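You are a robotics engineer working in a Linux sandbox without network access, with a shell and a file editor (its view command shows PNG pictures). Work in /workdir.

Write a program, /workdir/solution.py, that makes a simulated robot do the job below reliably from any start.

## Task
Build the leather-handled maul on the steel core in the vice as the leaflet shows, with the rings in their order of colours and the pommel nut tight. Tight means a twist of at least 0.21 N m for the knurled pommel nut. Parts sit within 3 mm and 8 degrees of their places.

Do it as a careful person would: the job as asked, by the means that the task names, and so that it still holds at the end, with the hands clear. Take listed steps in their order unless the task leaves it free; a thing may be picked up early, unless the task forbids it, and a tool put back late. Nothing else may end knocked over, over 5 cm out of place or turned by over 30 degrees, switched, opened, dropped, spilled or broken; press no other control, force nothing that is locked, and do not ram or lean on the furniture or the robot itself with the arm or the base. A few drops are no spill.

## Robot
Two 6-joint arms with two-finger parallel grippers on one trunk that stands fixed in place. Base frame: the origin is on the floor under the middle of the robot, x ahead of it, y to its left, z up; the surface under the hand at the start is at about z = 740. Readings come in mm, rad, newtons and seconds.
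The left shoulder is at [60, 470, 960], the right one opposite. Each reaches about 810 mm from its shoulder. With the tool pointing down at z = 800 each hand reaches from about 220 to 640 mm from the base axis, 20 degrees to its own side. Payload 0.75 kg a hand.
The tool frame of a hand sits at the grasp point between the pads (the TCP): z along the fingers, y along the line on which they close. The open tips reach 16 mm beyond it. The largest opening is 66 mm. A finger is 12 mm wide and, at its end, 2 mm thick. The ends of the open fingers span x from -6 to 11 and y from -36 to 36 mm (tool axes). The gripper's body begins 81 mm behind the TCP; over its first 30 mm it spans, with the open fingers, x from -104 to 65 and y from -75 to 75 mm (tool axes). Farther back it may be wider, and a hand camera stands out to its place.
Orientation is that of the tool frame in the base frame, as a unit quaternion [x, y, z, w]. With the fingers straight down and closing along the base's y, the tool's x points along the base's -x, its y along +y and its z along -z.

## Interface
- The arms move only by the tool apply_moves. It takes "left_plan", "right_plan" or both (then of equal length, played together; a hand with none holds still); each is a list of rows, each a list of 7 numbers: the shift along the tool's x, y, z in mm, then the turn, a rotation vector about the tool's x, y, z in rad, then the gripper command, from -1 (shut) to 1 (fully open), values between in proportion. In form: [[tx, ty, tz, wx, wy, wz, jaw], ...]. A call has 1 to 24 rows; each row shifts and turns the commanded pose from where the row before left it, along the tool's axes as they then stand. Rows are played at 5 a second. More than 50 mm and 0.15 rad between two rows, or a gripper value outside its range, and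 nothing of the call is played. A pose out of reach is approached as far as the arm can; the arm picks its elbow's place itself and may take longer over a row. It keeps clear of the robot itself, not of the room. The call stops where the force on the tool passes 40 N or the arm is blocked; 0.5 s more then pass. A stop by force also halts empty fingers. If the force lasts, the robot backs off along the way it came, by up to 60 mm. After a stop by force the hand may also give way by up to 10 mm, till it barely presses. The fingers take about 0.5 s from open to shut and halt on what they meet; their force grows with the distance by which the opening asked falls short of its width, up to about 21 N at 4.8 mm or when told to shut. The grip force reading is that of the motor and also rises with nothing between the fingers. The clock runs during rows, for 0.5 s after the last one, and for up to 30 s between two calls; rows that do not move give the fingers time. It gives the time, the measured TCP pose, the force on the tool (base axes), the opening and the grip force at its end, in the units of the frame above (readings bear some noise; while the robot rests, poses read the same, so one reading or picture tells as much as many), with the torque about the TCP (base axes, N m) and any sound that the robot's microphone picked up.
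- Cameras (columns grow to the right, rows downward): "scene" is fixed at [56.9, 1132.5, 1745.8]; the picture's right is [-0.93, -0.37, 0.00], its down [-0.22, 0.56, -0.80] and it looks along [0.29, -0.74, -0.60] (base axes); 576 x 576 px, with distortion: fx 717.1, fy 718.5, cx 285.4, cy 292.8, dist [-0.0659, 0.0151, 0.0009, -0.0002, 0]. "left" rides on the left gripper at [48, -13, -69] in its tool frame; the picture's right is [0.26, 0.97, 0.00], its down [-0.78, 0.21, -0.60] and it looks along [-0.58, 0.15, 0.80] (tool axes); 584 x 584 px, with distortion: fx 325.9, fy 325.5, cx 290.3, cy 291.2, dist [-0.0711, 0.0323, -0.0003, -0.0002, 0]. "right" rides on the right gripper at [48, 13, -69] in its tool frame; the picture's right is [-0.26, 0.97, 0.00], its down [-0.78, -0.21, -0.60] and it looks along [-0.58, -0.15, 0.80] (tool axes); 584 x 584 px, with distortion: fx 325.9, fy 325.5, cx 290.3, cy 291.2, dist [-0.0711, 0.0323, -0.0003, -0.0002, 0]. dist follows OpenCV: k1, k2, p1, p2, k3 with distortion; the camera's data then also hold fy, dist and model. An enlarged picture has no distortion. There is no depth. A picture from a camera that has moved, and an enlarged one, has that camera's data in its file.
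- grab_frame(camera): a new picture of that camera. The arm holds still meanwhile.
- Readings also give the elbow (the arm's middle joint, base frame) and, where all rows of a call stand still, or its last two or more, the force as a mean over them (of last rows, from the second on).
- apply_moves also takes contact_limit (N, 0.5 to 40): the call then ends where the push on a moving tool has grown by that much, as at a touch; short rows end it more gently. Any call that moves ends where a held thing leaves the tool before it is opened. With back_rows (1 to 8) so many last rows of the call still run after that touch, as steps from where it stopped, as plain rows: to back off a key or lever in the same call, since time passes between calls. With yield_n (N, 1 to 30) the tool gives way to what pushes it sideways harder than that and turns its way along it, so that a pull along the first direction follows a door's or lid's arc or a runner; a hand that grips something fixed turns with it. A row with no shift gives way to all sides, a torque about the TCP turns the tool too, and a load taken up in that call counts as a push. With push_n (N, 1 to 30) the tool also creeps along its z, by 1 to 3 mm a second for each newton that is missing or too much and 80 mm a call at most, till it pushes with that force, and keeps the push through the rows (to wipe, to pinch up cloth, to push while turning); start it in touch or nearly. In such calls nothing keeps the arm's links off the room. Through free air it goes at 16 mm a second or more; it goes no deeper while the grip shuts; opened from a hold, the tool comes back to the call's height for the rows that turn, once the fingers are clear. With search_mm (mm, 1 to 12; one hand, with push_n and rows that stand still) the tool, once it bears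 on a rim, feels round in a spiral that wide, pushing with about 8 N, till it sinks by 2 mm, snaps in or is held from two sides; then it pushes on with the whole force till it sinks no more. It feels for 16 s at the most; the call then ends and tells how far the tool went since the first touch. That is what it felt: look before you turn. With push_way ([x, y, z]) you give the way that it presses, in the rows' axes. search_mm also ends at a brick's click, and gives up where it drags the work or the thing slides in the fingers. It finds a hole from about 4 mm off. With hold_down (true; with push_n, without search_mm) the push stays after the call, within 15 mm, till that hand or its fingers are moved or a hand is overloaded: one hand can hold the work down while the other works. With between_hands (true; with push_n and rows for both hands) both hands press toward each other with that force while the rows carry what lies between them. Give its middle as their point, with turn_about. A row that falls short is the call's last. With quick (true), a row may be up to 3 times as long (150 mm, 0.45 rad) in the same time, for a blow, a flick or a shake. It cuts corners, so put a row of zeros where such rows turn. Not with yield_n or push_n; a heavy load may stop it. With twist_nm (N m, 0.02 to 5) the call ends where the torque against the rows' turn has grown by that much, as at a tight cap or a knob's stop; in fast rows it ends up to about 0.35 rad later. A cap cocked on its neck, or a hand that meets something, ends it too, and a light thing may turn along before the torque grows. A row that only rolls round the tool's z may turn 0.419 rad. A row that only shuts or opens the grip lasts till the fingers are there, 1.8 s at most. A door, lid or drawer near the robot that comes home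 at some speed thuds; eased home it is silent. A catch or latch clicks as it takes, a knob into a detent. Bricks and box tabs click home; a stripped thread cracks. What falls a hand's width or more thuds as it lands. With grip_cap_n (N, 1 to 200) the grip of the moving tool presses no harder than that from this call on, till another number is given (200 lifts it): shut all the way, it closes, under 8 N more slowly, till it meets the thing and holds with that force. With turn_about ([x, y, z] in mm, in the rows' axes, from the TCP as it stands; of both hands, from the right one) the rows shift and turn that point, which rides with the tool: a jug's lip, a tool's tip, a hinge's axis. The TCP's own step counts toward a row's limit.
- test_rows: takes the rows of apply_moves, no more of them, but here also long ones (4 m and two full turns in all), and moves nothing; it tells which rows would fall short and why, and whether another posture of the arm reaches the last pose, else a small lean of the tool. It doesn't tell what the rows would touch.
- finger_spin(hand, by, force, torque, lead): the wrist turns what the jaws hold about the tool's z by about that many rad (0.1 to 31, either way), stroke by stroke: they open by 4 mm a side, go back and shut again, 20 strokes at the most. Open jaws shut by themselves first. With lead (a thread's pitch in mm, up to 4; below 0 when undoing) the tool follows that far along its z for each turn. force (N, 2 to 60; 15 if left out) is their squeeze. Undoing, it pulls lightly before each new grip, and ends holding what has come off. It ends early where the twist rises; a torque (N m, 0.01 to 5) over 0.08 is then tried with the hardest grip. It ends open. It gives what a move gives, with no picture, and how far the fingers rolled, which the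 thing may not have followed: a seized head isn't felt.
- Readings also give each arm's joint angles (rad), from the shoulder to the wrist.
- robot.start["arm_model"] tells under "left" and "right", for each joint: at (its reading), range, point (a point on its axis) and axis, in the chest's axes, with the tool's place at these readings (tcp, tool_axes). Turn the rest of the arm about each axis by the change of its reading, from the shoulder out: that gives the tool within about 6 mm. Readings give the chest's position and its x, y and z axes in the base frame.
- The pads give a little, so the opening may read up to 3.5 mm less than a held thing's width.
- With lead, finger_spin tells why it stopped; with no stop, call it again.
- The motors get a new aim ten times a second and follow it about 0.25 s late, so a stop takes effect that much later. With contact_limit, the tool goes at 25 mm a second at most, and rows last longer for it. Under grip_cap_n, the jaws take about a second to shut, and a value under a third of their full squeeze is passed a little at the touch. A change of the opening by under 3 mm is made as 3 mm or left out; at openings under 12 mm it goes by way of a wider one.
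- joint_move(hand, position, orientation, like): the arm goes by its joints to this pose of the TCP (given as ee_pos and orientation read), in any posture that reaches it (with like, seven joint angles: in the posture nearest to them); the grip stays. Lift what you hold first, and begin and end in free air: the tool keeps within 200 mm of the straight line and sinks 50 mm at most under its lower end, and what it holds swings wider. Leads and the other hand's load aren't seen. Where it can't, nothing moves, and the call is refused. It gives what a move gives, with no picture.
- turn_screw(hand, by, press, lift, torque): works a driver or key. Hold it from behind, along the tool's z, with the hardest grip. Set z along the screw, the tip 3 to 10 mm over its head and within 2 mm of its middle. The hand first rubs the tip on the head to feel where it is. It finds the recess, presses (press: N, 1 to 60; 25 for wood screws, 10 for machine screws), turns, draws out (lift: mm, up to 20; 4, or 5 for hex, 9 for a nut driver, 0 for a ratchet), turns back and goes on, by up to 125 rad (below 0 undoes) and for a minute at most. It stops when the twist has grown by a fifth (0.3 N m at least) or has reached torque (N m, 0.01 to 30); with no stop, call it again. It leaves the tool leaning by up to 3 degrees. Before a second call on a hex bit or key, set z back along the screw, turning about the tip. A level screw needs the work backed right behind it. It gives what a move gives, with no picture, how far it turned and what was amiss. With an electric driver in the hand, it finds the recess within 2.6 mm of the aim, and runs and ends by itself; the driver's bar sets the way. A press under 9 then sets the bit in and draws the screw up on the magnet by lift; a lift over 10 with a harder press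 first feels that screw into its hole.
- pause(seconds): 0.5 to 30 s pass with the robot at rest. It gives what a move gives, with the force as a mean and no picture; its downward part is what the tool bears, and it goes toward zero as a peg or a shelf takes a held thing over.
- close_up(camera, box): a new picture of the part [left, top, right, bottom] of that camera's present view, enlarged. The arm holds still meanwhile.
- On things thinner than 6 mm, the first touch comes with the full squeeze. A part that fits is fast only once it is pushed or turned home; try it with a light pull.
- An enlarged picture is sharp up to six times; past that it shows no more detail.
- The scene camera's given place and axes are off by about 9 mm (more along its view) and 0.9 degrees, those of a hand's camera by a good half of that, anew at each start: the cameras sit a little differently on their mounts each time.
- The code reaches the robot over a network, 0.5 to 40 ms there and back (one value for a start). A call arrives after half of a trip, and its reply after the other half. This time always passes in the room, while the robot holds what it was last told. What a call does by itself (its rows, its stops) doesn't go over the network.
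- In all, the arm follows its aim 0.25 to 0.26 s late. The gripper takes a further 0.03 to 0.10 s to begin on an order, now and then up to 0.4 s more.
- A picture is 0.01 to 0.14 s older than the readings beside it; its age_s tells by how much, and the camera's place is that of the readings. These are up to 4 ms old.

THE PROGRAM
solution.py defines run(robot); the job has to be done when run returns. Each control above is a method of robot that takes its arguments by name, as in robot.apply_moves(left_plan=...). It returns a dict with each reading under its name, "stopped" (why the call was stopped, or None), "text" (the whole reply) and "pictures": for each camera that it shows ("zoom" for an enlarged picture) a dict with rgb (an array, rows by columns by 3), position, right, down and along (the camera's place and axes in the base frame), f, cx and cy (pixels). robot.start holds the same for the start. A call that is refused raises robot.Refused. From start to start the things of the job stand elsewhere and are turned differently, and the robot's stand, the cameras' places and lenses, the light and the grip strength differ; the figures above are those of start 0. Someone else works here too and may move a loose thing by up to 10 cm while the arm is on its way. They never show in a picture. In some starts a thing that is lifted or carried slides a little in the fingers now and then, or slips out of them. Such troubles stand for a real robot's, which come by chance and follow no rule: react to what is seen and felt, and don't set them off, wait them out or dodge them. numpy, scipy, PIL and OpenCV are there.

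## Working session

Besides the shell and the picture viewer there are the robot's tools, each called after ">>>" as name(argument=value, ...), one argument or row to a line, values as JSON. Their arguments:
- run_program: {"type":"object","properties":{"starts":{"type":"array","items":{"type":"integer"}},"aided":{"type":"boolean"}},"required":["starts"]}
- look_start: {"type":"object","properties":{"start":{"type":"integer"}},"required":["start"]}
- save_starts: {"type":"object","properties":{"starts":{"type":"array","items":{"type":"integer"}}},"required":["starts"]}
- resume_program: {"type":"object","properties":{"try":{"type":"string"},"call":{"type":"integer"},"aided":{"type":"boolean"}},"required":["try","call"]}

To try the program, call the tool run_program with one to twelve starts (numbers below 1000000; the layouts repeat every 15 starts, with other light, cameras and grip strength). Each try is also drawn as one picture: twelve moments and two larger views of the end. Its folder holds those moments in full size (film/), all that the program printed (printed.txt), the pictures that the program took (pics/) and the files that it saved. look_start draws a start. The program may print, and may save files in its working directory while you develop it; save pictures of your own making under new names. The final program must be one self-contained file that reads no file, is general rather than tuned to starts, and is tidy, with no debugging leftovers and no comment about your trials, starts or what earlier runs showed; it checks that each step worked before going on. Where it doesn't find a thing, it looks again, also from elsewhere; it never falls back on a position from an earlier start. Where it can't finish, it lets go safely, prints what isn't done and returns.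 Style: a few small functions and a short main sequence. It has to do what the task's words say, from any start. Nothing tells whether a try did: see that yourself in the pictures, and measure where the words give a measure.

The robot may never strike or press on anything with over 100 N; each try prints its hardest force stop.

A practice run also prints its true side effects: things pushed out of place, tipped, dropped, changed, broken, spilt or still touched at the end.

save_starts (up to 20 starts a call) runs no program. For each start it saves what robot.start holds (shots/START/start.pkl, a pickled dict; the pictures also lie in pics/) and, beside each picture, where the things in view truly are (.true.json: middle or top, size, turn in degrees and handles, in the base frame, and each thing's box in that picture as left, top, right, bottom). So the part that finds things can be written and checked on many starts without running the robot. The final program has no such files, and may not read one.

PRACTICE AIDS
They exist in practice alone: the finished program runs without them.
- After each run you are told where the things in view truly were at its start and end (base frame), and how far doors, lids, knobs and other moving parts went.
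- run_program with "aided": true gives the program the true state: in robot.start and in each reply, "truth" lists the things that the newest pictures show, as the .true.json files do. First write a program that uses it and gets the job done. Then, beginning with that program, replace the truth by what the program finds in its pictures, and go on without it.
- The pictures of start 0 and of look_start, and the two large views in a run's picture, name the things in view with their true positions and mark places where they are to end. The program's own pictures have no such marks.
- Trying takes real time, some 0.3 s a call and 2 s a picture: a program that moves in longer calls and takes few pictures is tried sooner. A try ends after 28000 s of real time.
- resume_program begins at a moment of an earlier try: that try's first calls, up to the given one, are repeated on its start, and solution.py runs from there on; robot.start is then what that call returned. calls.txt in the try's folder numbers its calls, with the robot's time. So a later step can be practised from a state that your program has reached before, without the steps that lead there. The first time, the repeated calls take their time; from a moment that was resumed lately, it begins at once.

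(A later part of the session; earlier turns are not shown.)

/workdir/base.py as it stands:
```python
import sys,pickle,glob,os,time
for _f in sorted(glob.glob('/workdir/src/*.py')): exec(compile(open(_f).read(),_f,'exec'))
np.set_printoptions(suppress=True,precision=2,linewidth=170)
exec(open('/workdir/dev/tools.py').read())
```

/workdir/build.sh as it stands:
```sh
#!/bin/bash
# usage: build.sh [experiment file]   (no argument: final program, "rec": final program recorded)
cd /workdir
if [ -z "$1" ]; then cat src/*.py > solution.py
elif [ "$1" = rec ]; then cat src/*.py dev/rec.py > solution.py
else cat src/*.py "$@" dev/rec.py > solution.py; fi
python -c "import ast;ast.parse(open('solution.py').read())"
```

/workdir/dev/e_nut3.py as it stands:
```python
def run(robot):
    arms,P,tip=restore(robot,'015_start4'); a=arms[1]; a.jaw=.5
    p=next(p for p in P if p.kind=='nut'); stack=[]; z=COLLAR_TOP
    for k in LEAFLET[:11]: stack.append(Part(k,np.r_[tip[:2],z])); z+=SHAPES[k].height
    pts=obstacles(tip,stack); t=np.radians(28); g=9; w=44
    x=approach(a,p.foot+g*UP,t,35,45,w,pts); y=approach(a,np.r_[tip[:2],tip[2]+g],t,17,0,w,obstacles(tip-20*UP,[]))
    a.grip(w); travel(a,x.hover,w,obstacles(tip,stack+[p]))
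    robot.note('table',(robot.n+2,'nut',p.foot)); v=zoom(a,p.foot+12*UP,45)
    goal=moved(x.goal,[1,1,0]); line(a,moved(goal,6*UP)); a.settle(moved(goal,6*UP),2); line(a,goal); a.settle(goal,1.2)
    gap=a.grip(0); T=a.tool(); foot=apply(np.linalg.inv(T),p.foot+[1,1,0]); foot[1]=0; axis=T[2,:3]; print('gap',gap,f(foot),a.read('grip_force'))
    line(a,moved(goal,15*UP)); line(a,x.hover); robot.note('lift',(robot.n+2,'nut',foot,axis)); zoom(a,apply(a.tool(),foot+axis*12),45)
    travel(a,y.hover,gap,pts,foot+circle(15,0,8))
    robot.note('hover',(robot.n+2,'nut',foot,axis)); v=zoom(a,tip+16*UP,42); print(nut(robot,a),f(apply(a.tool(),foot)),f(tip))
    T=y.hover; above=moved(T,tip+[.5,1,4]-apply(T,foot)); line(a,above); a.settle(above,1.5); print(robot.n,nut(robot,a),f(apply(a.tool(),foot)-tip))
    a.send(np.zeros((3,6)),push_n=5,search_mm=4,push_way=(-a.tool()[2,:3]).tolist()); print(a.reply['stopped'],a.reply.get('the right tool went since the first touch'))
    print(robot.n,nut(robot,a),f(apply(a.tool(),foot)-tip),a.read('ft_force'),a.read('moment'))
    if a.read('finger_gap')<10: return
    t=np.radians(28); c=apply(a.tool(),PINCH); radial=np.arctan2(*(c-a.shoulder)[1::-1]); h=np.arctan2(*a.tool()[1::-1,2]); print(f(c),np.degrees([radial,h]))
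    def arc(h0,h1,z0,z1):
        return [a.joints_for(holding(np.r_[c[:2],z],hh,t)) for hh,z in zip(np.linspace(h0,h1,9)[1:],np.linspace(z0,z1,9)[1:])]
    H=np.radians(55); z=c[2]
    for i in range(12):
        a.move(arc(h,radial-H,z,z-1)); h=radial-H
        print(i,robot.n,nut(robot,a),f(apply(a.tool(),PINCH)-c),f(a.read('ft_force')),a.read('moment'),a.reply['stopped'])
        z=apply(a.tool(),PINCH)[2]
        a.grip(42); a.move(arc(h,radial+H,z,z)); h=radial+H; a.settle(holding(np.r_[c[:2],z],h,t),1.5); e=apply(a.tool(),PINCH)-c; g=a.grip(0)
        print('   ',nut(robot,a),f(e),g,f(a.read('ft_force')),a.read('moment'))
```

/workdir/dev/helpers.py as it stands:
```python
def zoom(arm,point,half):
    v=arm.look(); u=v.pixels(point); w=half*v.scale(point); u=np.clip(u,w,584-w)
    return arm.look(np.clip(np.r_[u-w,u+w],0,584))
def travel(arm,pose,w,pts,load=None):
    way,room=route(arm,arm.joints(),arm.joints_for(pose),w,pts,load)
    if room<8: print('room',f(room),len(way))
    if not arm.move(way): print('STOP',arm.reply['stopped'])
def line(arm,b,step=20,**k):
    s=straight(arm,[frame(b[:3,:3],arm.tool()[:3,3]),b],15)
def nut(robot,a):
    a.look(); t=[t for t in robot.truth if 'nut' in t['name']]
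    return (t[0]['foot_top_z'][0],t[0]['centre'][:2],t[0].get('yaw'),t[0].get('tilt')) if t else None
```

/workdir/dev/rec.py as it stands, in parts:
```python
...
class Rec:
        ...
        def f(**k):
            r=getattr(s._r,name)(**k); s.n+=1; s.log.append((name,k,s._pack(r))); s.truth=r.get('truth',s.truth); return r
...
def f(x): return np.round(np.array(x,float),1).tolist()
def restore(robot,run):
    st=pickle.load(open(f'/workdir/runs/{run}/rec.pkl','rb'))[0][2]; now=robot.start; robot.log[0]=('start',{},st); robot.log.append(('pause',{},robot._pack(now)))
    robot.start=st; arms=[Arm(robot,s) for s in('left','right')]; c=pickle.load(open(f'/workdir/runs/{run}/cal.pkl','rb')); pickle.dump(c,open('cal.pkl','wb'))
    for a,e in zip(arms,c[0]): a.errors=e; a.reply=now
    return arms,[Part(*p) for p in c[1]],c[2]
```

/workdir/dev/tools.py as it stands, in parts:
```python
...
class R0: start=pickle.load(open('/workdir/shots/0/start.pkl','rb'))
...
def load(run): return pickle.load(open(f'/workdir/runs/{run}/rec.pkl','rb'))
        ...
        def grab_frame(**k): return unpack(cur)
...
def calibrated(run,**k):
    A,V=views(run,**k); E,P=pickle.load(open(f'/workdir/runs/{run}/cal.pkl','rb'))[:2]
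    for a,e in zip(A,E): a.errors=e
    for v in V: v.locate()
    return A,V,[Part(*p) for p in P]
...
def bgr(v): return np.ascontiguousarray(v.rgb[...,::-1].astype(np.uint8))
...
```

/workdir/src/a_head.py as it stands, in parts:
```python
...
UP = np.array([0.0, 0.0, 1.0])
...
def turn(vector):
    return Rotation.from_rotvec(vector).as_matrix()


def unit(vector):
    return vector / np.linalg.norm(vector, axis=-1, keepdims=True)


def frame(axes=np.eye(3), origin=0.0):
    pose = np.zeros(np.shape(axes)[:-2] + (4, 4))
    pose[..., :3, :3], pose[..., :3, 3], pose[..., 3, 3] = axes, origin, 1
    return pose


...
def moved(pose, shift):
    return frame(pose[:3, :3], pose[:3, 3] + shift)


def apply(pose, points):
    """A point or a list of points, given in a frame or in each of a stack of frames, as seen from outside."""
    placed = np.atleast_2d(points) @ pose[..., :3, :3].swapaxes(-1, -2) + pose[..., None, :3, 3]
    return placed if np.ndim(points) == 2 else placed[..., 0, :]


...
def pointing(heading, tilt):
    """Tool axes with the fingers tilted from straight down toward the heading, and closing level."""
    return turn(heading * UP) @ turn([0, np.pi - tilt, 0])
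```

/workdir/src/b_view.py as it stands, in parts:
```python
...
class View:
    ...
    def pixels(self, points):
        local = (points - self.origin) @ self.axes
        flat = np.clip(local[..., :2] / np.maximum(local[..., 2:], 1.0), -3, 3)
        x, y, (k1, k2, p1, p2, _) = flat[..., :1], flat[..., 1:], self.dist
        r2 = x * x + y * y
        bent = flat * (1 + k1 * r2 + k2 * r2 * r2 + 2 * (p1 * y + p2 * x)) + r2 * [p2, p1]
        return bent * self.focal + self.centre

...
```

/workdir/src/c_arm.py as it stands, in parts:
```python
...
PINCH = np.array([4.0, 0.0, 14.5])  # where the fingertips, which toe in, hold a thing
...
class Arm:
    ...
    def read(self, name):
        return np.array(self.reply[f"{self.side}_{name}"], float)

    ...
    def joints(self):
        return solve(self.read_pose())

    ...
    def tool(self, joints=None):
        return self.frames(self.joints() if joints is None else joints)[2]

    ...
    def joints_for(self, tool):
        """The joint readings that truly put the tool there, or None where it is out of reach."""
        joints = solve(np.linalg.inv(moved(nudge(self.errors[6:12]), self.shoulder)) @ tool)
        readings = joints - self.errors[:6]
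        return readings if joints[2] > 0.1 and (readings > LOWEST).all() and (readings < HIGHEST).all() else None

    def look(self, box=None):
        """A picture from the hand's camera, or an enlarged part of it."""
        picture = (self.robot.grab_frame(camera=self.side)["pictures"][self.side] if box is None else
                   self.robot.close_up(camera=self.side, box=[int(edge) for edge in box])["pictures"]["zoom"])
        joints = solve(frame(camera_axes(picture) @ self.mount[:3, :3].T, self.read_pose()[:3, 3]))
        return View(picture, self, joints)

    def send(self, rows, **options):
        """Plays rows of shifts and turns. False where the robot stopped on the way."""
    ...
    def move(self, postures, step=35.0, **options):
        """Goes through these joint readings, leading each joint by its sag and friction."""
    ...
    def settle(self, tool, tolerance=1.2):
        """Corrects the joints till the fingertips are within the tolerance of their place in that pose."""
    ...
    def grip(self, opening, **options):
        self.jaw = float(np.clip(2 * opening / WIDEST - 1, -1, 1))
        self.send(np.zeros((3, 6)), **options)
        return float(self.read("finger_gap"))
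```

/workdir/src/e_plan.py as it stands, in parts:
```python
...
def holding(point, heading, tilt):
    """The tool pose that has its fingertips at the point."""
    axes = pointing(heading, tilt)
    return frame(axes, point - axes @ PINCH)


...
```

>>> resume_program(
  try="020_start4",
  call=610,
  aided=true,
)

```text
start 4: the program ran to its end; ended at 1647 s after 215 calls; force stops 0; side effects: none; picture: runs/023_start4/film.png
truly, at the start (base frame, mm): wide brass washer middle [471.0, -274.0, 744.0], turned 51.0 degrees; maul head middle [378.0, -83.0, 775.0], turned -91.0 degrees; tapered brass ferrule middle [598.0, -354.0, 748.0], turned 166.0 degrees; leather handle ring middle [374.0, 11.0, 747.0], turned 60.0 degrees; leather handle ring middle [471.0, 238.0, 747.0], turned 162.0 degrees; leather handle ring middle [285.0, -374.0, 747.0], turned 52.0 degrees; leather handle ring middle [623.0, -247.0, 747.0], turned -59.0 degrees; leather handle ring middle [455.0, 90.0, 747.0], turned -97.0 degrees; leather handle ring middle [486.0, -413.0, 747.0], turned 111.0 degrees; leather handle ring middle [576.0, -103.0, 747.0], turned -98.0 degrees; steel butt ring middle [549.0, -231.0, 745.0], turned -39.0 degrees; knurled pommel nut middle [352.0, -294.0, 751.0], turned 48.0 degrees
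truly, at the end (base frame, mm): wide brass washer middle [465.0, -130.0, 778.0], turned 95.0 degrees; maul head middle [465.0, -130.0, 818.0], turned -113.0 degrees; tapered brass ferrule middle [465.0, -131.0, 861.0], turned -161.0 degrees; leather handle ring middle [465.0, -130.0, 876.0], turned 59.0 degrees; leather handle ring middle [465.0, -130.0, 890.0], turned 143.0 degrees; leather handle ring middle [465.0, -130.0, 932.0], turned 107.0 degrees; leather handle ring middle [465.0, -130.0, 918.0], turned -43.0 degrees; leather handle ring middle [465.0, -130.0, 904.0], turned -127.0 degrees; leather handle ring middle [465.0, -130.0, 946.0], turned 176.0 degrees; leather handle ring middle [465.0, -130.0, 959.0], turned -154.0 degrees; steel butt ring middle [465.0, -130.0, 971.0], turned -29.0 degrees; knurled pommel nut middle [465.0, -130.0, 988.0], turned 8.0 degrees; maul leaflet middle [797.0, -170.0, 873.0], turned -90.0 degrees

gap 28.7 [-1.2, -2.4, 0.4] 118.0 [4.0, 3.9, 2.9]
9 8 7 6 @ 115 | 10 8 8 5 @ 110 | 9 8 10 10 @ 106 | 9 9 8 6 @ 102 | 12 8 6 6 @ 98 | 10 8 9 9 @ 94 | 9 7 9 8 @ 90 | 9 7 6 10 @ 86 | 9 11 9 9 @ 82 | 13 9 6 6 @ 78 | 13 9 7 6 @ 74 | 10 7 10 7 @ 69 | 14 9 4 7 @ 66 | 13 10 6 5 @ 61 | 28.4 [-2.7, -2.1, -0.1] [6.3, 4.3, -0.4]

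gap 28.7 [-0.9, -3.6, -2.0] 60.0 [-0.6, 0.7, 3.3]
12 7 9 10 @ 56 | 8 6 8 6 @ 52 | 12 9 10 6 @ 48 | 11 10 8 9 @ 44 | 13 7 8 8 @ 40 | 9 8 7 7 @ 35 | 12 5 7 9 @ 31 | 8 6 11 9 @ 26 | 9 3 4 9 @ 22 | 11 7 4 11 @ 18 | 13 8 5 8 @ 14 | 22 43 39 38 @ 11 | 18 42 35 36 @ 10 | 20 42 40 36 @ 10 | 29.0 [-2.9, -2.2, -2.3] [-2.6, -1.6, 1.3]

gap 29.3 [-0.6, -3.8, 5.0] 10.0 [-5.1, -3.9, 0.5]
16 23 23 23 @ 10 | 14 16 20 16 @ 10 | 8 7 10 0 @ 10 | 13 37 37 30 @ 10 | 17 52 46 36 @ 10 | 16 40 40 37 @ 9 | 21 38 36 33 @ 9 | 14 32 33 27 @ 9 | 11 23 20 20 @ 9 | 5 16 14 14 @ 9 | 11 2 0 1 @ 9 | 21 42 39 36 @ 9 | 15 51 42 42 @ 8 | 17 43 40 42 @ 8 | 29.3 [-1.7, -0.8, 4.5] [-1.8, -3.4, 0.8]
```

```bash
cd /workdir && cat > dev/e_nut8.py <<'EOF'
def state(robot,a):
    n=nut(robot,a); b=[t for t in robot.truth if 'butt' in t['name']]
    return int(n[2]),(int(b[0]['centre'][2])%10,int(b[0]['yaw']),b[0]['tilt']) if b else None
def run(robot):
    arms,P,tip=restore(robot,'015_start4'); a=arms[1]; a.jaw=.3
    c=np.array([468.8,-123.2,tip[2]-12+7]); radial=np.arctan2(*(c-a.shoulder)[1::-1])
    def pose(h,t=0): 
        R=pointing(radial+np.radians(h),t); return frame(R,c-R@[0,0,14.5])
    T=pose(70)
    line(a,moved(a.tool(),20*UP)); a.move([a.joints_for(moved(T,15*UP))]); line(a,T); a.settle(T,1)
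    def go(h):
        a.move([a.joints_for(pose(h))]); return a.read('moment')[2]
    go(80); a.settle(pose(80),1); a.grip(0); go(0); go(-40); a.grip(42)
    for k in range(3):
        go(60); a.settle(pose(60),1); print('\ngap',a.grip(0),f(apply(a.tool(),PINCH)-c),state(robot,a),f(a.read('ft_force')))
        q0=a.joints()[5]
        for i in range(1,5):
            a.send(np.array([[0,0,0,0,0,.15],[0,0,0,0,0,.15],[0]*6,[0]*6])); m=[a.read('moment')[2]]
            print(int((q0+.3*i-a.joints()[5])*1000),*[int(x*100) for x in m],'@',*state(robot,a),end=' | ')
        print(a.read('finger_gap'),f(apply(a.tool(),PINCH)-c),f(a.read('ft_force')))
        a.grip(42)
EOF
./build.sh dev/helpers.py dev/e_nut8.py
```

```text
(no output)
```

>>> resume_program(
  try="020_start4",
  call=610,
  aided=true,
)

```text
start 4: the program ran to its end; ended at 1529 s after 71 calls; force stops 0; side effects: none; picture: runs/024_start4/film.png
truly, at the start (base frame, mm): wide brass washer middle [471.0, -274.0, 744.0], turned 51.0 degrees; maul head middle [378.0, -83.0, 775.0], turned -91.0 degrees; tapered brass ferrule middle [598.0, -354.0, 748.0], turned 166.0 degrees; leather handle ring middle [374.0, 11.0, 747.0], turned 60.0 degrees; leather handle ring middle [471.0, 238.0, 747.0], turned 162.0 degrees; leather handle ring middle [285.0, -374.0, 747.0], turned 52.0 degrees; leather handle ring middle [623.0, -247.0, 747.0], turned -59.0 degrees; leather handle ring middle [455.0, 90.0, 747.0], turned -97.0 degrees; leather handle ring middle [486.0, -413.0, 747.0], turned 111.0 degrees; leather handle ring middle [576.0, -103.0, 747.0], turned -98.0 degrees; steel butt ring middle [549.0, -231.0, 745.0], turned -39.0 degrees; knurled pommel nut middle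 [352.0, -294.0, 751.0], turned 48.0 degrees
truly, at the end (base frame, mm): wide brass washer middle [465.0, -130.0, 778.0], turned 96.0 degrees; maul head middle [465.0, -129.0, 818.0], turned -112.0 degrees; tapered brass ferrule middle [465.0, -130.0, 861.0], turned -160.0 degrees; leather handle ring middle [465.0, -130.0, 876.0], turned 60.0 degrees; leather handle ring middle [465.0, -130.0, 890.0], turned 145.0 degrees; leather handle ring middle [465.0, -130.0, 932.0], turned 109.0 degrees; leather handle ring middle [465.0, -130.0, 918.0], turned -41.0 degrees; leather handle ring middle [465.0, -130.0, 904.0], turned -126.0 degrees; leather handle ring middle [465.0, -130.0, 946.0], turned 178.0 degrees; leather handle ring middle [465.0, -130.0, 959.0], turned -152.0 degrees; steel butt ring middle [465.0, -130.0, 971.0], turned -26.0 degrees; knurled pommel nut middle [465.0, -130.0, 988.0], turned 10.0 degrees; maul leaflet middle [797.0, -170.0, 873.0], turned -90.0 degrees

gap 29.3 [-1.1, -3.4, -0.2] (161, (1, -26, 0)) [2.3, 2.3, 0.5]
8 8 @ 144 (1, -26, 0) | 13 8 @ 128 (1, -26, 0) | 13 5 @ 110 (1, -26, 0) | 14 10 @ 93 (1, -26, 0) | 29.3 [-3.9, -2.4, -0.4] [3.7, 1.0, 0.6]

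gap 29.0 [-1.1, -4.0, -1.0] (91, (1, -26, 0)) [-1.3, -1.3, 4.3]
13 7 @ 75 (1, -26, 0) | 10 6 @ 57 (1, -26, 0) | 6 5 @ 40 (1, -26, 0) | 13 9 @ 23 (1, -26, 0) | 29.0 [-4.1, -2.7, -1.3] [0.9, -0.6, 4.5]

gap 28.4 [-1.1, -4.8, -0.8] (23, (1, -26, 0)) [-1.0, -1.3, -0.2]
21 40 @ 10 (1, -26, 0) | 23 27 @ 10 (1, -26, 0) | 19 23 @ 10 (1, -26, 0) | 27 48 @ 10 (1, -26, 0) | 27.0 [-10.9, -6.8, -0.0] [-9.2, -8.1, 0.2]
```

```bash
cd /workdir && cat > dev/e_nut9.py <<'EOF'
def state(robot,a):
    n=nut(robot,a); b=[t for t in robot.truth if 'butt' in t['name']]
    return int(n[2]),(int(b[0]['centre'][2])%10,int(b[0]['yaw']),b[0]['tilt']) if b else None
def spin(a,c,by,count=12,**k):
    T=a.tool(); way=[a.joints_for(frame(turn(h*UP),c+h*UP*1.5/2/np.pi)@moved(T,-c)) for h in np.linspace(0,by,count+1)[1:]]
    return a.move(way,**k)
def run(robot):
    arms,P,tip=restore(robot,'015_start4'); a=arms[1]; a.jaw=.3
    c=np.array([468.3,-123.8,tip[2]-12+9]); radial=np.arctan2(*(c-a.shoulder)[1::-1]); t=np.radians(28)
    def pose(h): return holding(c,radial+np.radians(h),t)
    def back(h):
        h0=np.degrees(np.arctan2(*a.tool()[1::-1,2])-radial)
        a.move([a.joints_for(pose(x)) for x in np.linspace(h0,h,8)[1:]]); a.settle(pose(h),1)
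    for k in range(4):
        back(55); print('\ngap',a.grip(0),f(apply(a.tool(),PINCH)-c),state(robot,a),f(a.read('ft_force')),a.read('moment'))
        for i in range(4):
            q=a.joints(); ok=spin(a,c,-.48,3,twist_nm=.2)
            print(round(np.degrees(np.arctan2(*a.tool()[1::-1,2])-radial)),a.read('moment')[2],f(a.read('ft_force')),f(apply(a.tool(),PINCH)-c),*state(robot,a),(a.reply['stopped'] or '')[:130])
            if not ok: break
        a.grip(42); print('open',f(apply(a.tool(),PINCH)-c))
EOF
./build.sh dev/helpers.py dev/e_nut9.py
```

```text
(no output)
```

>>> resume_program(
  try="020_start4",
  call=610,
  aided=true,
)

```text
start 4: the program ran to its end; ended at 1531 s after 51 calls; force stops 0; side effects: none; picture: runs/025_start4/film.png
truly, at the start (base frame, mm): wide brass washer middle [471.0, -274.0, 744.0], turned 51.0 degrees; maul head middle [378.0, -83.0, 775.0], turned -91.0 degrees; tapered brass ferrule middle [598.0, -354.0, 748.0], turned 166.0 degrees; leather handle ring middle [374.0, 11.0, 747.0], turned 60.0 degrees; leather handle ring middle [471.0, 238.0, 747.0], turned 162.0 degrees; leather handle ring middle [285.0, -374.0, 747.0], turned 52.0 degrees; leather handle ring middle [623.0, -247.0, 747.0], turned -59.0 degrees; leather handle ring middle [455.0, 90.0, 747.0], turned -97.0 degrees; leather handle ring middle [486.0, -413.0, 747.0], turned 111.0 degrees; leather handle ring middle [576.0, -103.0, 747.0], turned -98.0 degrees; steel butt ring middle [549.0, -231.0, 745.0], turned -39.0 degrees; knurled pommel nut middle [352.0, -294.0, 751.0], turned 48.0 degrees
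truly, at the end (base frame, mm): wide brass washer middle [465.0, -130.0, 778.0], turned 96.0 degrees; maul head middle [465.0, -130.0, 818.0], turned -113.0 degrees; tapered brass ferrule middle [465.0, -131.0, 861.0], turned -160.0 degrees; leather handle ring middle [465.0, -130.0, 876.0], turned 60.0 degrees; leather handle ring middle [465.0, -130.0, 890.0], turned 144.0 degrees; leather handle ring middle [465.0, -130.0, 932.0], turned 107.0 degrees; leather handle ring middle [465.0, -130.0, 918.0], turned -42.0 degrees; leather handle ring middle [465.0, -130.0, 904.0], turned -126.0 degrees; leather handle ring middle [465.0, -130.0, 946.0], turned 175.0 degrees; leather handle ring middle [465.0, -130.0, 960.0], turned -156.0 degrees; steel butt ring middle [465.0, -130.0, 972.0], turned -31.0 degrees; knurled pommel nut middle [465.0, -130.0, 988.0], turned 98.0 degrees; maul leaflet middle [797.0, -170.0, 873.0], turned -90.0 degrees

gap 29.3 [-1.1, -0.2, 0.9] (-79, (2, -25, 0)) [2.2, 2.6, 0.2] [-0.04  0.1   0.01]
28 0.08 [0.9, -0.5, 2.1] [-1.0, 0.1, 0.6] -105 (2, -25, 0) 
0 0.06 [0.1, -0.2, 0.0] [-0.8, 0.1, 0.5] -132 (2, -25, 0) 
-27 0.1 [-5.4, -6.0, 0.0] [-0.6, -0.3, 0.5] -160 (2, -25, 0) 
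-55 0.08 [-5.4, -6.2, 0.2] [0.3, -0.4, 0.2] 177 (2, -25, 0) 
open [2.0, 2.0, 1.4]

gap 29.0 [-1.1, 0.3, -0.0] (175, (2, -25, 0)) [-6.4, -3.6, 0.1] [ 0.04 -0.1  -0.02]
28 0.1 [2.5, 0.5, 1.4] [-0.8, 0.2, -0.1] 147 (2, -25, 0) 
0 0.05 [0.3, -0.2, 1.4] [-0.6, 0.0, -0.4] 119 (2, -27, 0) 
-19 -0.1 [1.0, 0.0, 1.6] [-0.7, -0.2, -0.5] 100 (2, -31, 0) stopped in row 9 (right hand): the torque grew by the amount asked; the commanded pose is now the measured one
open [-0.6, 0.2, -0.5]

gap 29.3 [-1.3, -0.4, -0.2] (100, (2, -31, 0)) [5.4, 4.5, -0.6] [-0.01  0.26 -0.01]
45 -0.32 [-1.5, 0.7, -0.5] [-1.1, -0.5, -0.2] 99 (2, -31, 0) stopped in row 6 (right hand): the torque grew by the amount asked; the commanded pose is now the measured one
open [-3.1, -1.5, -0.2]

gap 29.3 [-1.2, 0.1, -0.4] (99, (2, -31, 0)) [-6.6, -3.8, 0.0] [ 0.11  0.13 -0.05]
42 -0.28 [0.1, -0.3, 0.5] [-1.1, 2.7, -0.2] 98 (2, -31, 0) stopped in row 7 (right hand): the torque grew by the amount asked; the commanded pose is now the measured one
open [-1.8, 2.1, -0.5]
```

```bash
cd /workdir && cat >> dev/helpers.py <<'EOF'
def state(robot,a):
    n=nut(robot,a); b=[t for t in robot.truth if 'butt' in t['name']]
    return int(n[2]),(int(b[0]['centre'][2])%10,int(b[0]['yaw']),b[0]['tilt']) if b else None
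def spin(a,c,by,count=12,**k):
    T=a.tool(); way=[a.joints_for(frame(turn(h*UP),c+h*UP*1.5/2/np.pi)@moved(T,-c)) for h in np.linspace(0,by,count+1)[1:]]
    return a.move(way,**k)
def watcher(b,tip,dist=150):
    c=tip-20*UP; h=np.arctan2(*(c-b.shoulder)[1::-1]); R=pointing(h,np.radians(127))
    for tl in(127,120,110,100):
        R=pointing(h,np.radians(tl))@turn([0,0,0]); C=R@b.mount[:3,:3]; d=unit(np.array([np.cos(h),np.sin(h),0])); T=frame(R,c-dist*d-R@b.mount[:3,3]); q=b.joints_for(T)
        print(tl,q,C[:,2])
        if q is not None and C[:,2]@d>.85: b.move([q]); return
EOF
cat > /tmp/m.py <<'EOF'
from base import *
A,V,P=calibrated('020_start4',last=3); b=A[0]; tip=np.array([467.5,-124.5,988.7])
c=tip-20*UP; h=np.arctan2(*(c-b.shoulder)[1::-1]); d=np.array([np.cos(h),np.sin(h),0])
for roll in(0,np.pi):
  for tl in(127,110,90,70,53):
    R=pointing(h,np.radians(tl))@turn([0,0,roll]); C=R@b.mount[:3,:3]; T=frame(R,c-200*d-R@b.mount[:3,3]); print(roll,tl,b.joints_for(T),(C[:,2]@d).round(2),T[:3,3])
EOF
python - < /tmp/m.py
```

```text
0 127 None 0.29 [ 379.97   26.19 1048.56]
0 110 None 0.56 [ 392.52    7.88 1037.4 ]
0 90 None 0.8 [ 404.16   -9.1  1016.7 ]
0 70 None 0.95 [411.09 -19.21 990.21]
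0 53 None 0.99 [412.63 -21.46 965.51]
3.141592653589793 127 None 0.99 [391.19 -36.16 971.89]
3.141592653589793 110 None 0.95 [389.64 -33.91 947.19]
3.141592653589793 90 None 0.8 [382.71 -23.8  920.7 ]
3.141592653589793 70 None 0.56 [371.08  -6.82 900.  ]
3.141592653589793 53 None 0.29 [358.52  11.49 888.84]
```

```bash
cd /workdir && python - <<'EOF'
s=open('dev/helpers.py').read()
s=s[:s.index('def watcher')]+'''def watcher(b,tip,dist=190):
    c=tip-20*UP; h=np.arctan2(*(c-b.shoulder)[1::-1]); d=np.array([np.cos(h),np.sin(h),0])
    R=pointing(h,np.radians(28)); T=frame(R,c-dist*d-R@b.mount[:3,3]); q=b.joints_for(T); b.move([q])
    v=b.look(); u=v.pixels(tip-25*UP); return np.r_[u-48,u+48]
'''
open('dev/helpers.py','w').write(s)
EOF
cat > dev/e_nut10.py <<'EOF'
def run(robot):
    arms,P,tip=restore(robot,'015_start4'); b,a=arms; a.jaw=.3
    c=np.array([468.3,-123.8,tip[2]-12+9]); radial=np.arctan2(*(c-a.shoulder)[1::-1]); t=np.radians(28)
    def pose(h): return holding(c,radial+np.radians(h),t)
    def back(h):
        h0=np.degrees(np.arctan2(*a.tool()[1::-1,2])-radial)
        a.move([a.joints_for(pose(x)) for x in np.linspace(h0,h,8)[1:]]); a.settle(pose(h),1)
    print(state(robot,a)); box=watcher(b,tip); print(box)
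    def see(tag): b.look(box); print(tag,*state(robot,a),end='; ')
    see('0')
    for i in range(3): robot.pause(seconds=5); see('pause')
    for k in range(3):
        back(55); see('back'); a.grip(0); see('grip')
        for i in range(2):
            ok=spin(a,c,-.96,6,twist_nm=.2); see('spin')
            if not ok: break
        a.grip(42); see('open')
EOF
./build.sh dev/helpers.py dev/e_nut10.py
```

```text
(no output)
```

>>> resume_program(
  try="020_start4",
  call=610,
  aided=true,
)

```text
start 4: the program ran to its end; ended at 1550 s after 76 calls; force stops 0; side effects: none; picture: runs/026_start4/film.png
truly, at the start (base frame, mm): wide brass washer middle [471.0, -274.0, 744.0], turned 51.0 degrees; maul head middle [378.0, -83.0, 775.0], turned -91.0 degrees; tapered brass ferrule middle [598.0, -354.0, 748.0], turned 166.0 degrees; leather handle ring middle [374.0, 11.0, 747.0], turned 60.0 degrees; leather handle ring middle [471.0, 238.0, 747.0], turned 162.0 degrees; leather handle ring middle [285.0, -374.0, 747.0], turned 52.0 degrees; leather handle ring middle [623.0, -247.0, 747.0], turned -59.0 degrees; leather handle ring middle [455.0, 90.0, 747.0], turned -97.0 degrees; leather handle ring middle [486.0, -413.0, 747.0], turned 111.0 degrees; leather handle ring middle [576.0, -103.0, 747.0], turned -98.0 degrees; steel butt ring middle [549.0, -231.0, 745.0], turned -39.0 degrees; knurled pommel nut middle [352.0, -294.0, 751.0], turned 48.0 degrees
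truly, at the end (base frame, mm): wide brass washer middle [465.0, -130.0, 778.0], turned 96.0 degrees; maul head middle [465.0, -130.0, 818.0], turned -112.0 degrees; tapered brass ferrule middle [465.0, -131.0, 861.0], turned -160.0 degrees; leather handle ring middle [465.0, -130.0, 876.0], turned 60.0 degrees; leather handle ring middle [465.0, -130.0, 890.0], turned 144.0 degrees; leather handle ring middle [465.0, -130.0, 932.0], turned 107.0 degrees; leather handle ring middle [465.0, -130.0, 918.0], turned -42.0 degrees; leather handle ring middle [465.0, -130.0, 904.0], turned -126.0 degrees; leather handle ring middle [465.0, -130.0, 946.0], turned 179.0 degrees; leather handle ring middle [465.0, -130.0, 960.0], turned -152.0 degrees; steel butt ring middle [465.0, -130.0, 972.0], turned 25.0 degrees; knurled pommel nut middle [465.0, -130.0, 988.0], turned 102.0 degrees; maul leaflet middle [797.0, -170.0, 873.0], turned -90.0 degrees
(-78, (1, -26, 0))
[ 75.27853342 349.96774397 171.27853342 445.96774397]
0 -78 (1, -26, 0); pause -78 (1, -26, 0); pause -78 (1, -26, 0); pause -78 (1, -26, 0); back -15 (2, 31, 0); grip -16 (2, 31, 0); spin -68 (2, 31, 0); spin -88 (2, 31, 0); open -88 (2, 31, 0); back -88 (2, 31, 0); grip -90 (2, 31, 0); spin -146 (2, 31, 0); spin -175 (2, 31, 0); open -175 (2, 31, 0); back -175 (2, 31, 0); grip -180 (2, 31, 0); spin 125 (2, 30, 0); spin 102 (2, 25, 0); open 102 (2, 25, 0);
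```

```bash
cd /workdir && cat > /tmp/m.py <<'EOF'
from base import *
A,V,P=calibrated('026_start4')
Z=[v for v in V if v.arm.side=='left' and v.focal[0]>400]
print(len(Z))
cv2.imwrite('v/m.png',np.vstack([np.hstack([cv2.resize(bgr(Z[i])[::-1,::-1],(440,440),interpolation=cv2.INTER_AREA) for i in r]) for r in((3,4,5),(8,16,18))]))
EOF
python - < /tmp/m.py
```

```text
19
```

View /workdir/v/m.png

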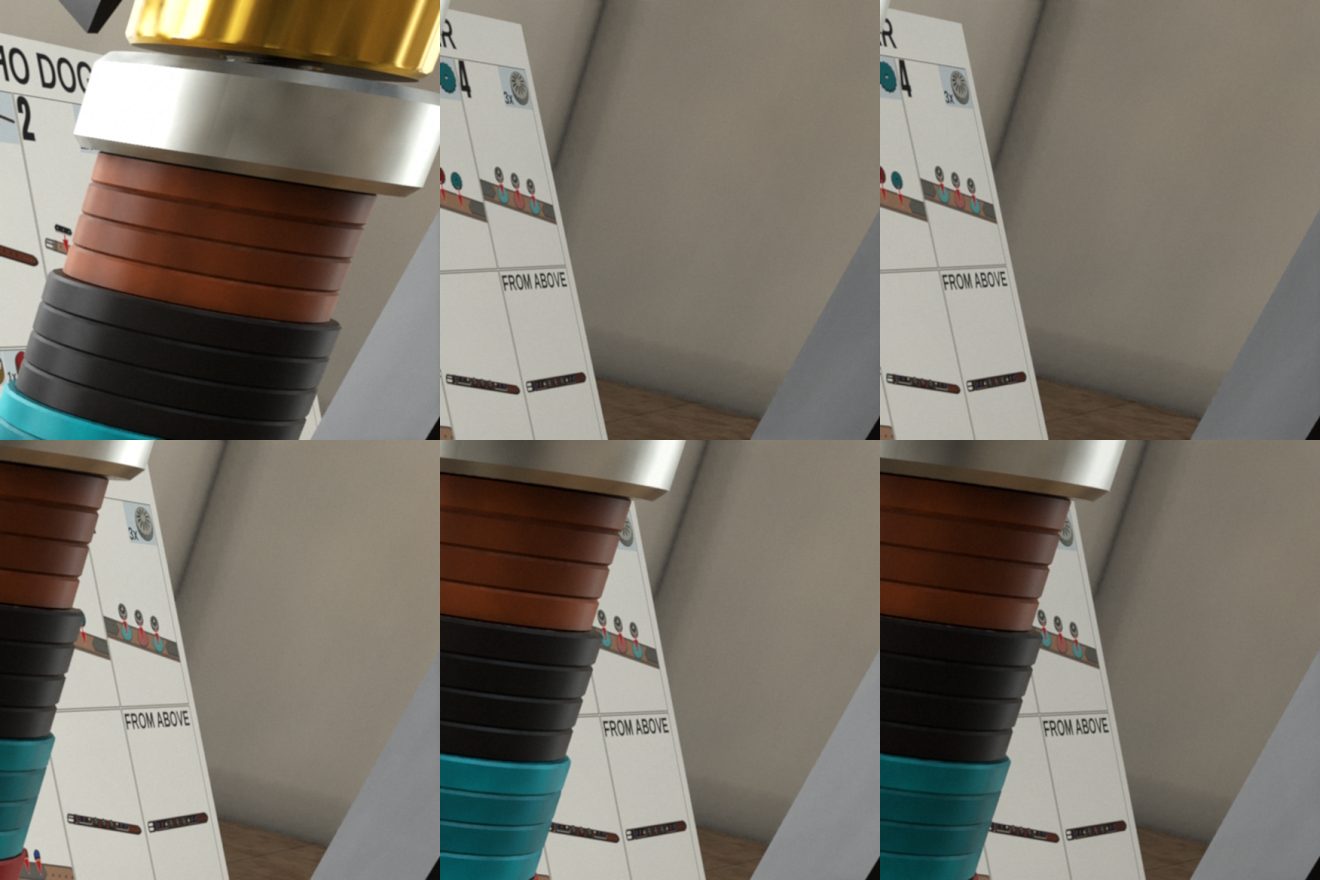

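```bash
cd /workdir && sed -i 's/box=watcher(b,tip)/box=watcher(b,tip,320)/' dev/e_nut10.py && ./build.sh dev/helpers.py dev/e_nut10.py
```

```text
(no output)
```

>>> resume_program(
  try="020_start4",
  call=610,
  aided=true,
)

```text
start 4: the program ran to its end; ended at 1540 s after 67 calls; force stops 0; side effects: none; picture: runs/027_start4/film.png
truly, at the start (base frame, mm): wide brass washer middle [471.0, -274.0, 744.0], turned 51.0 degrees; maul head middle [378.0, -83.0, 775.0], turned -91.0 degrees; tapered brass ferrule middle [598.0, -354.0, 748.0], turned 166.0 degrees; leather handle ring middle [374.0, 11.0, 747.0], turned 60.0 degrees; leather handle ring middle [471.0, 238.0, 747.0], turned 162.0 degrees; leather handle ring middle [285.0, -374.0, 747.0], turned 52.0 degrees; leather handle ring middle [623.0, -247.0, 747.0], turned -59.0 degrees; leather handle ring middle [455.0, 90.0, 747.0], turned -97.0 degrees; leather handle ring middle [486.0, -413.0, 747.0], turned 111.0 degrees; leather handle ring middle [576.0, -103.0, 747.0], turned -98.0 degrees; steel butt ring middle [549.0, -231.0, 745.0], turned -39.0 degrees; knurled pommel nut middle [352.0, -294.0, 751.0], turned 48.0 degrees
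truly, at the end (base frame, mm): wide brass washer middle [465.0, -130.0, 778.0], turned 96.0 degrees; maul head middle [465.0, -130.0, 818.0], turned -113.0 degrees; tapered brass ferrule middle [465.0, -131.0, 861.0], turned -160.0 degrees; leather handle ring middle [465.0, -130.0, 876.0], turned 60.0 degrees; leather handle ring middle [465.0, -130.0, 890.0], turned 144.0 degrees; leather handle ring middle [465.0, -130.0, 932.0], turned 106.0 degrees; leather handle ring middle [465.0, -130.0, 918.0], turned -43.0 degrees; leather handle ring middle [465.0, -130.0, 904.0], turned -127.0 degrees; leather handle ring middle [465.0, -130.0, 946.0], turned 174.0 degrees; leather handle ring middle [465.0, -130.0, 960.0], turned -158.0 degrees; steel butt ring middle [465.0, -130.0, 972.0], turned -34.0 degrees; knurled pommel nut middle [465.0, -130.0, 988.0], turned 95.0 degrees; maul leaflet middle [797.0, -170.0, 873.0], turned -90.0 degrees
(-78, (1, -26, 0))
[153.27943708 389.82715666 249.27943708 485.82715666]
0 -78 (1, -26, 0); pause -78 (1, -26, 0); pause -78 (1, -26, 0); pause -78 (1, -26, 0); back -78 (2, -26, 0); grip -79 (2, -26, 0); spin -133 (2, -26, 0); spin 173 (2, -26, 0); open 173 (2, -26, 0); back 173 (2, -26, 0); grip 171 (2, -26, 0); spin 116 (2, -29, 0); spin 97 (2, -33, 0); open 97 (2, -33, 0); back 97 (2, -33, 0); grip 97 (2, -33, 0); spin 95 (2, -34, 0); open 95 (2, -34, 0);
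```

```bash
cd /workdir && cat > /tmp/m.py <<'EOF'
from base import *
A,V,P=calibrated('027_start4')
Z=[v for v in V if v.arm.side=='left' and v.focal[0]>400]
print(len(Z))
ims=[bgr(Z[i])[::-1,::-1] for i in(3,4,12)]
d=[np.clip(128+3*(ims[k].astype(int)-ims[0]),0,255).astype(np.uint8) for k in(1,2)]
cv2.imwrite('v/m.png',np.hstack([x[:,130:450] for x in ims+d]))
EOF
python - < /tmp/m.py
```

```text
18
```

View /workdir/v/m.png

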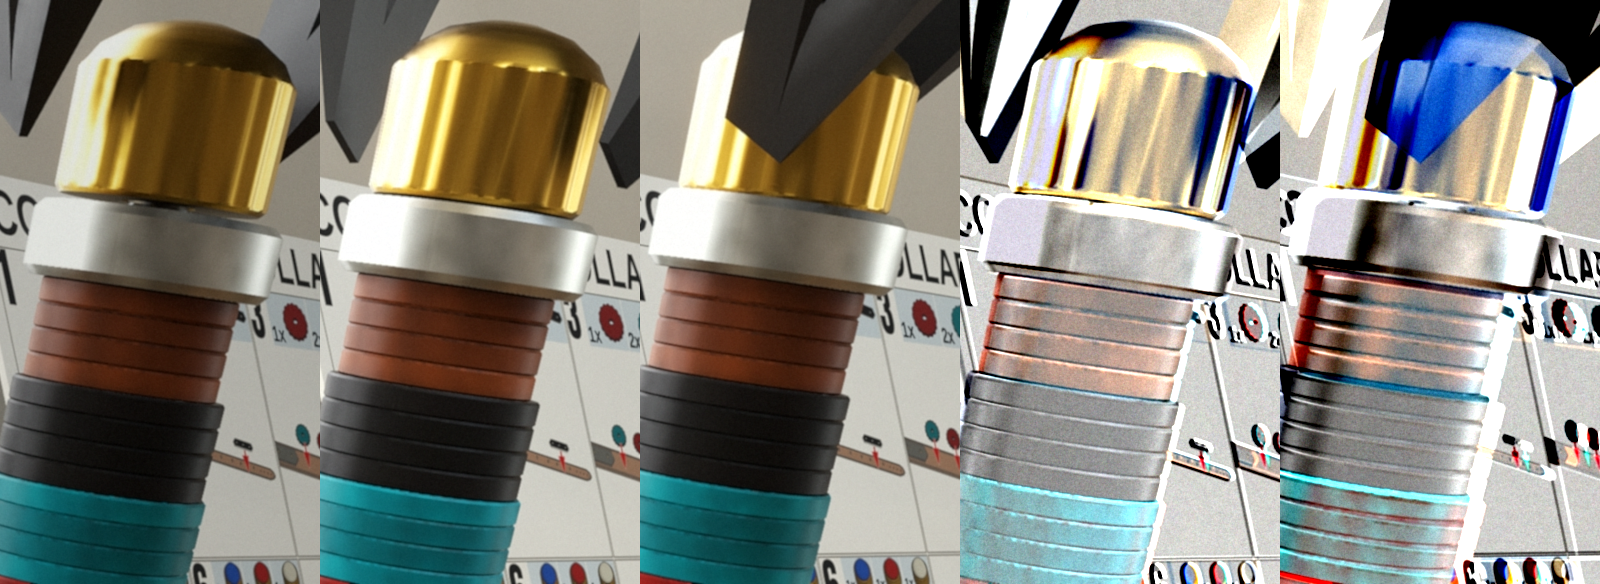

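```bash
cd /workdir && cat > dev/e_nut11.py <<'EOF'
def zs(robot): return ''.join(str(int(z)%10) for z in sorted(t['centre'][2] for t in robot.truth if abs(t['centre'][0]-465)<3 and abs(t['centre'][1]+130)<3))
def run(robot):
    arms,P,tip=restore(robot,'015_start4'); b,a=arms; a.jaw=.3
    c=np.array([468.3,-123.8,976.3]); radial=np.arctan2(*(c-a.shoulder)[1::-1]); t=np.radians(28)
    def see(tag): robot.grab_frame(camera='scene'); print(tag,round(apply(a.tool(),[11,0,16])[2]-976.3,1),zs(robot),f(a.read('ft_force')[2]),end=' | ')
    see('0'); line(a,moved(a.tool(),25*UP)); see('up')
    T=holding(c+[0,0,30],radial,t); a.move([a.joints_for(T)]); a.settle(T); a.grip(33); see('over')
    for z in (16,13,11,9,8,7,6,5,4,3,2):
        T=holding(c+[0,0,z],radial,t); a.move([a.joints_for(T)]); see(z)
    line(a,moved(a.tool(),40*UP)); see('up')
    for i in range(3): robot.pause(seconds=20); see('wait')
EOF
./build.sh dev/helpers.py dev/e_nut11.py
```

```text
(no output)
```

>>> resume_program(
  try="020_start4",
  call=610,
  aided=true,
)

```text
start 4: the program ran to its end; ended at 1524 s after 35 calls; force stops 0; side effects: maul butt is still touched; picture: runs/028_start4/film.png
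truly, at the start (base frame, mm): wide brass washer middle [471.0, -274.0, 744.0], turned 51.0 degrees; maul head middle [378.0, -83.0, 775.0], turned -91.0 degrees; tapered brass ferrule middle [598.0, -354.0, 748.0], turned 166.0 degrees; leather handle ring middle [374.0, 11.0, 747.0], turned 60.0 degrees; leather handle ring middle [471.0, 238.0, 747.0], turned 162.0 degrees; leather handle ring middle [285.0, -374.0, 747.0], turned 52.0 degrees; leather handle ring middle [623.0, -247.0, 747.0], turned -59.0 degrees; leather handle ring middle [455.0, 90.0, 747.0], turned -97.0 degrees; leather handle ring middle [486.0, -413.0, 747.0], turned 111.0 degrees; leather handle ring middle [576.0, -103.0, 747.0], turned -98.0 degrees; steel butt ring middle [549.0, -231.0, 745.0], turned -39.0 degrees; knurled pommel nut middle [352.0, -294.0, 751.0], turned 48.0 degrees
truly, at the end (base frame, mm): wide brass washer middle [465.0, -130.0, 778.0], turned 96.0 degrees; maul head middle [465.0, -130.0, 818.0], turned -112.0 degrees; tapered brass ferrule middle [465.0, -131.0, 861.0], turned -159.0 degrees; leather handle ring middle [465.0, -130.0, 876.0], turned 61.0 degrees; leather handle ring middle [465.0, -130.0, 890.0], turned 145.0 degrees; leather handle ring middle [465.0, -130.0, 932.0], turned 109.0 degrees; leather handle ring middle [465.0, -130.0, 918.0], turned -41.0 degrees; leather handle ring middle [465.0, -130.0, 904.0], turned -126.0 degrees; leather handle ring middle [465.0, -130.0, 946.0], turned 178.0 degrees; leather handle ring middle [465.0, -130.0, 960.0], turned -152.0 degrees; steel butt ring middle [465.0, -130.0, 972.0], turned -26.0 degrees; knurled pommel nut middle [465.0, -130.0, 989.0], turned -79.0 degrees; maul leaflet middle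 [797.0, -170.0, 873.0], turned -90.0 degrees
0 5.5 881604815919 -1.8 | up 5.5 881604815919 -1.8 | over 25.3 881604826029 0.4 | 16 14.1 881604826029 1.7 | 13 8.6 881604826029 1.1 | 11 4.4 881604826029 1.1 | 9 4.2 881604826029 1.5 | 8 3.2 881604826029 0.0 | 7 2.7 881604826029 1.3 | 6 0.8 881604826029 0.5 | 5 1.1 881604826029 0.9 | 4 1.0 881604826029 0.7 | 3 -0.3 881604826029 4.9 | 2 -0.6 881604826029 6.7 | up -0.6 881604826029 6.7 | wait -0.6 881604826029 6.7 | wait -0.6 881604826029 6.7 | wait -0.6 881604826029 6.7 |
```

```bash
cd /workdir && python - <<'EOF'
s=open('dev/helpers.py').read()
s=s.replace("arm.tool()[:3,3]),b],15)\n","arm.tool()[:3,3]),b],15)\n    if not arm.move(s[1:] if s else [arm.joints_for(b)],step,**k): print('STOP',arm.reply['stopped'])\n")
s+='''def zs(robot,x=465,y=-130): return ''.join(str(int(z)%10) for z in sorted(t['centre'][2] for t in robot.truth if abs(t['centre'][0]-x)<3 and abs(t['centre'][1]-y)<3))
'''
open('dev/helpers.py','w').write(s)
EOF
cat > /tmp/m.py <<'EOF'
from base import *
for run in('015_start4','020_start4','022_start4','023_start4','024_start4'):
    L=[e for e in load(run) if e[0]!='note']; last={}; print('\n',run)
    for i,(n,k,r) in enumerate(L):
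        if 'clock' in r: t=r['clock']
        if n=='grab_frame':
            for o in r.get('truth',[]):
                if abs(o['centre'][0]-465)<3 and abs(o['centre'][1]+130)<3 and 'nut' not in o['name']:
                    z=int(o['centre'][2]); key=min((778,818,861,876,890,904,918,932,946,960,972),key=lambda q:abs(q-z))
                    if abs(key-z)<3 and last.get(key,key if run[:3]=='015' else z)!=z or key not in last and run[:3]=='015' and abs(key-z)<3: print(i,int(t),z,end=' | ')
                    if abs(key-z)<3: last[key]=z
EOF
python - < /tmp/m.py
```

```text
 015_start4
102 268 778 | 138 353 818 | 168 421 861 | 195 475 876 | 236 571 890 | 276 671 904 | 308 736 918 | 337 800 932 | 365 855 946 | 406 936 960 | 432 981 972 | 437 986 931 | 437 986 945 | 437 986 959 | 437 986 971 | 
 020_start4
178 1451 932 | 178 1451 946 | 178 1451 960 | 178 1451 972 | 
 022_start4

 023_start4
141 1581 932 | 141 1581 946 | 
 024_start4
65 1523 932 | 65 1523 946 | 
```

```bash
cd /workdir && python - <<'EOF'
s=open('dev/e_nut3.py').read()
s=s[:s.index("    t=np.radians(28); c=apply")]
s=s.replace("    p=next(","""    c=np.array([468.3,-123.8,972]); T=holding(c,np.arctan2(*(c-a.shoulder)[1::-1]),np.radians(20))
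    a.move([a.joints_for(moved(T,30*UP))]); line(a,T); a.settle(T); print(a.grip(0)); a.grip(50); line(a,moved(T,40*UP)); robot.grab_frame(camera='scene'); print(zs(robot))
    p=next(""")
s+='''    c=np.r_[tip[:2]+[.8,.7],apply(a.tool(),PINCH)[2]+2]; spin(a,c,-.9,6); a.grip(44); radial=np.arctan2(*(c-a.shoulder)[1::-1])
    def pose(h): 
        R=pointing(radial+np.radians(h),0); return frame(R,c-R@[1,0,14.5])
    line(a,moved(a.tool(),25*UP)); a.move([a.joints_for(moved(pose(110),25*UP))]); line(a,pose(110))
    for k in range(14):
        a.move([a.joints_for(pose(110))]); a.settle(pose(110),1); a.grip(0); n=nut(robot,a); robot.grab_frame(camera='scene'); print(k,n[::2],zs(robot),end=' | ')
        if n[0]<=978: a.grip(44); break
        spin(a,c,-3.8,8); a.grip(44); c[2]-=.9
    print('CALL',robot.n+437,c)
'''
open('dev/e_nut12.py','w').write(s)
EOF
./build.sh dev/helpers.py dev/e_nut12.py
```

```text
(no output)
```

>>> resume_program(
  try="015_start4",
  call=437,
  aided=true,
)

```text
start 4: the program ran to its end; ended at 1278 s after 145 calls; force stops 0; side effects: none; picture: runs/029_start4/film.png
truly, at the start (base frame, mm): wide brass washer middle [471.0, -274.0, 744.0], turned 51.0 degrees; maul head middle [378.0, -83.0, 775.0], turned -91.0 degrees; tapered brass ferrule middle [598.0, -354.0, 748.0], turned 166.0 degrees; leather handle ring middle [374.0, 11.0, 747.0], turned 60.0 degrees; leather handle ring middle [471.0, 238.0, 747.0], turned 162.0 degrees; leather handle ring middle [285.0, -374.0, 747.0], turned 52.0 degrees; leather handle ring middle [623.0, -247.0, 747.0], turned -59.0 degrees; leather handle ring middle [455.0, 90.0, 747.0], turned -97.0 degrees; leather handle ring middle [486.0, -413.0, 747.0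], turned 111.0 degrees; leather handle ring middle [576.0, -103.0, 747.0], turned -98.0 degrees; steel butt ring middle [549.0, -231.0, 745.0], turned -39.0 degrees; knurled pommel nut middle [352.0, -294.0, 751.0], turned 48.0 degrees
truly, at the end (base frame, mm): wide brass washer middle [465.0, -130.0, 778.0], turned 96.0 degrees; maul head middle [465.0, -130.0, 818.0], turned -112.0 degrees; tapered brass ferrule middle [465.0, -130.0, 861.0], turned -159.0 degrees; leather handle ring middle [465.0, -130.0, 876.0], turned 61.0 degrees; leather handle ring middle [465.0, -130.0, 890.0], turned 145.0 degrees; leather handle ring middle [465.0, -130.0, 931.0], turned 109.0 degrees; leather handle ring middle [465.0, -130.0, 918.0], turned -41.0 degrees; leather handle ring middle [465.0, -130.0, 904.0], turned -125.0 degrees; leather handle ring middle [465.0, -130.0, 945.0], turned 179.0 degrees; leather handle ring middle [465.0, -130.0, 959.0], turned -151.0 degrees; steel butt ring middle [465.0, -130.0, 971.0], turned -26.0 degrees; knurled pommel nut middle [465.0, -130.0, 990.0], turned 126.0 degrees; maul leaflet middle [797.0, -170.0, 873.0], turned -90.0 degrees
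34.8
88160481591
gap 29.3 [9.1, 0.0, 21.9] 33.4
(1004.0, [460.0, -131.0], 105.0, 1) [462.5, -124.3, 1004.1] [467.5, -124.5, 988.7]
29 (991.0, [466.0, -129.0], 105.0, 0) [1.4, 1.6, 3.3]
None [-0.3, -0.2, -0.3]
31 (986.0, [465.0, -130.0], 107.0, 0) [0.6, 1.2, -2.9] [1.8 0.1 3. ] [ 0.18 -0.14 -0.05]
0 (985.0, 57.0) 881604815917 | 1 (985.0, -161.0) 881604815916 | 2 (984.0, -20.0) 881604815915 | 3 (983.0, 125.0) 881604815914 | 4 (982.0, -91.0) 881604815913 | 5 (981.0, 52.0) 881604815912 | 6 (980.0, -166.0) 881604815911 | 7 (979.0, -22.0) 881604815911 | 8 (978.0, 126.0) 881604815910 | CALL 582 [ 468.33703704 -123.76296296  989.58809883]
```

```bash
cd /workdir && cat > dev/e_nut13.py <<'EOF'
def run(robot):
    arms,P,tip=restore(robot,'015_start4'); b,a=arms; a.jaw=.33
    c=np.array([468.3,-123.8,976.3]); radial=np.arctan2(*(c-a.shoulder)[1::-1]); t=np.radians(28)
    def see(tag):
        robot.grab_frame(camera='scene'); n=[t for t in robot.truth if 'nut' in t['name']][0]; print(tag,round(apply(a.tool(),[11,0,16])[2]-976.3,1),zs(robot)[7:],int(n['yaw']),end=' | ')
    def pose(h,z): return holding(c+z*UP,radial+np.radians(h),t)
    def swing(h,z):
        h0=np.degrees(np.arctan2(*a.tool()[1::-1,2])-radial)
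        a.move([a.joints_for(pose(x,z)) for x in np.linspace(h0,h,8)[1:]]); a.settle(pose(h,z),1)
    see('0'); line(a,moved(a.tool(),30*UP)); see('up'); a.grip(33); see('jaw'); a.grip(48)
    a.move([a.joints_for(pose(55,50))]); see('tilt')
    for k in range(7):
        swing(55,18); see('swing'); line(a,pose(55,14)); a.settle(pose(55,14),1); a.grip(0); see('grip')
        ok=spin(a,np.r_[c[:2],990],-1.92,12,twist_nm=.2); see('spin' if ok else 'STOP'); a.grip(48); see('open'); print()
EOF
./build.sh dev/helpers.py dev/e_nut13.py
```

```text
(no output)
```

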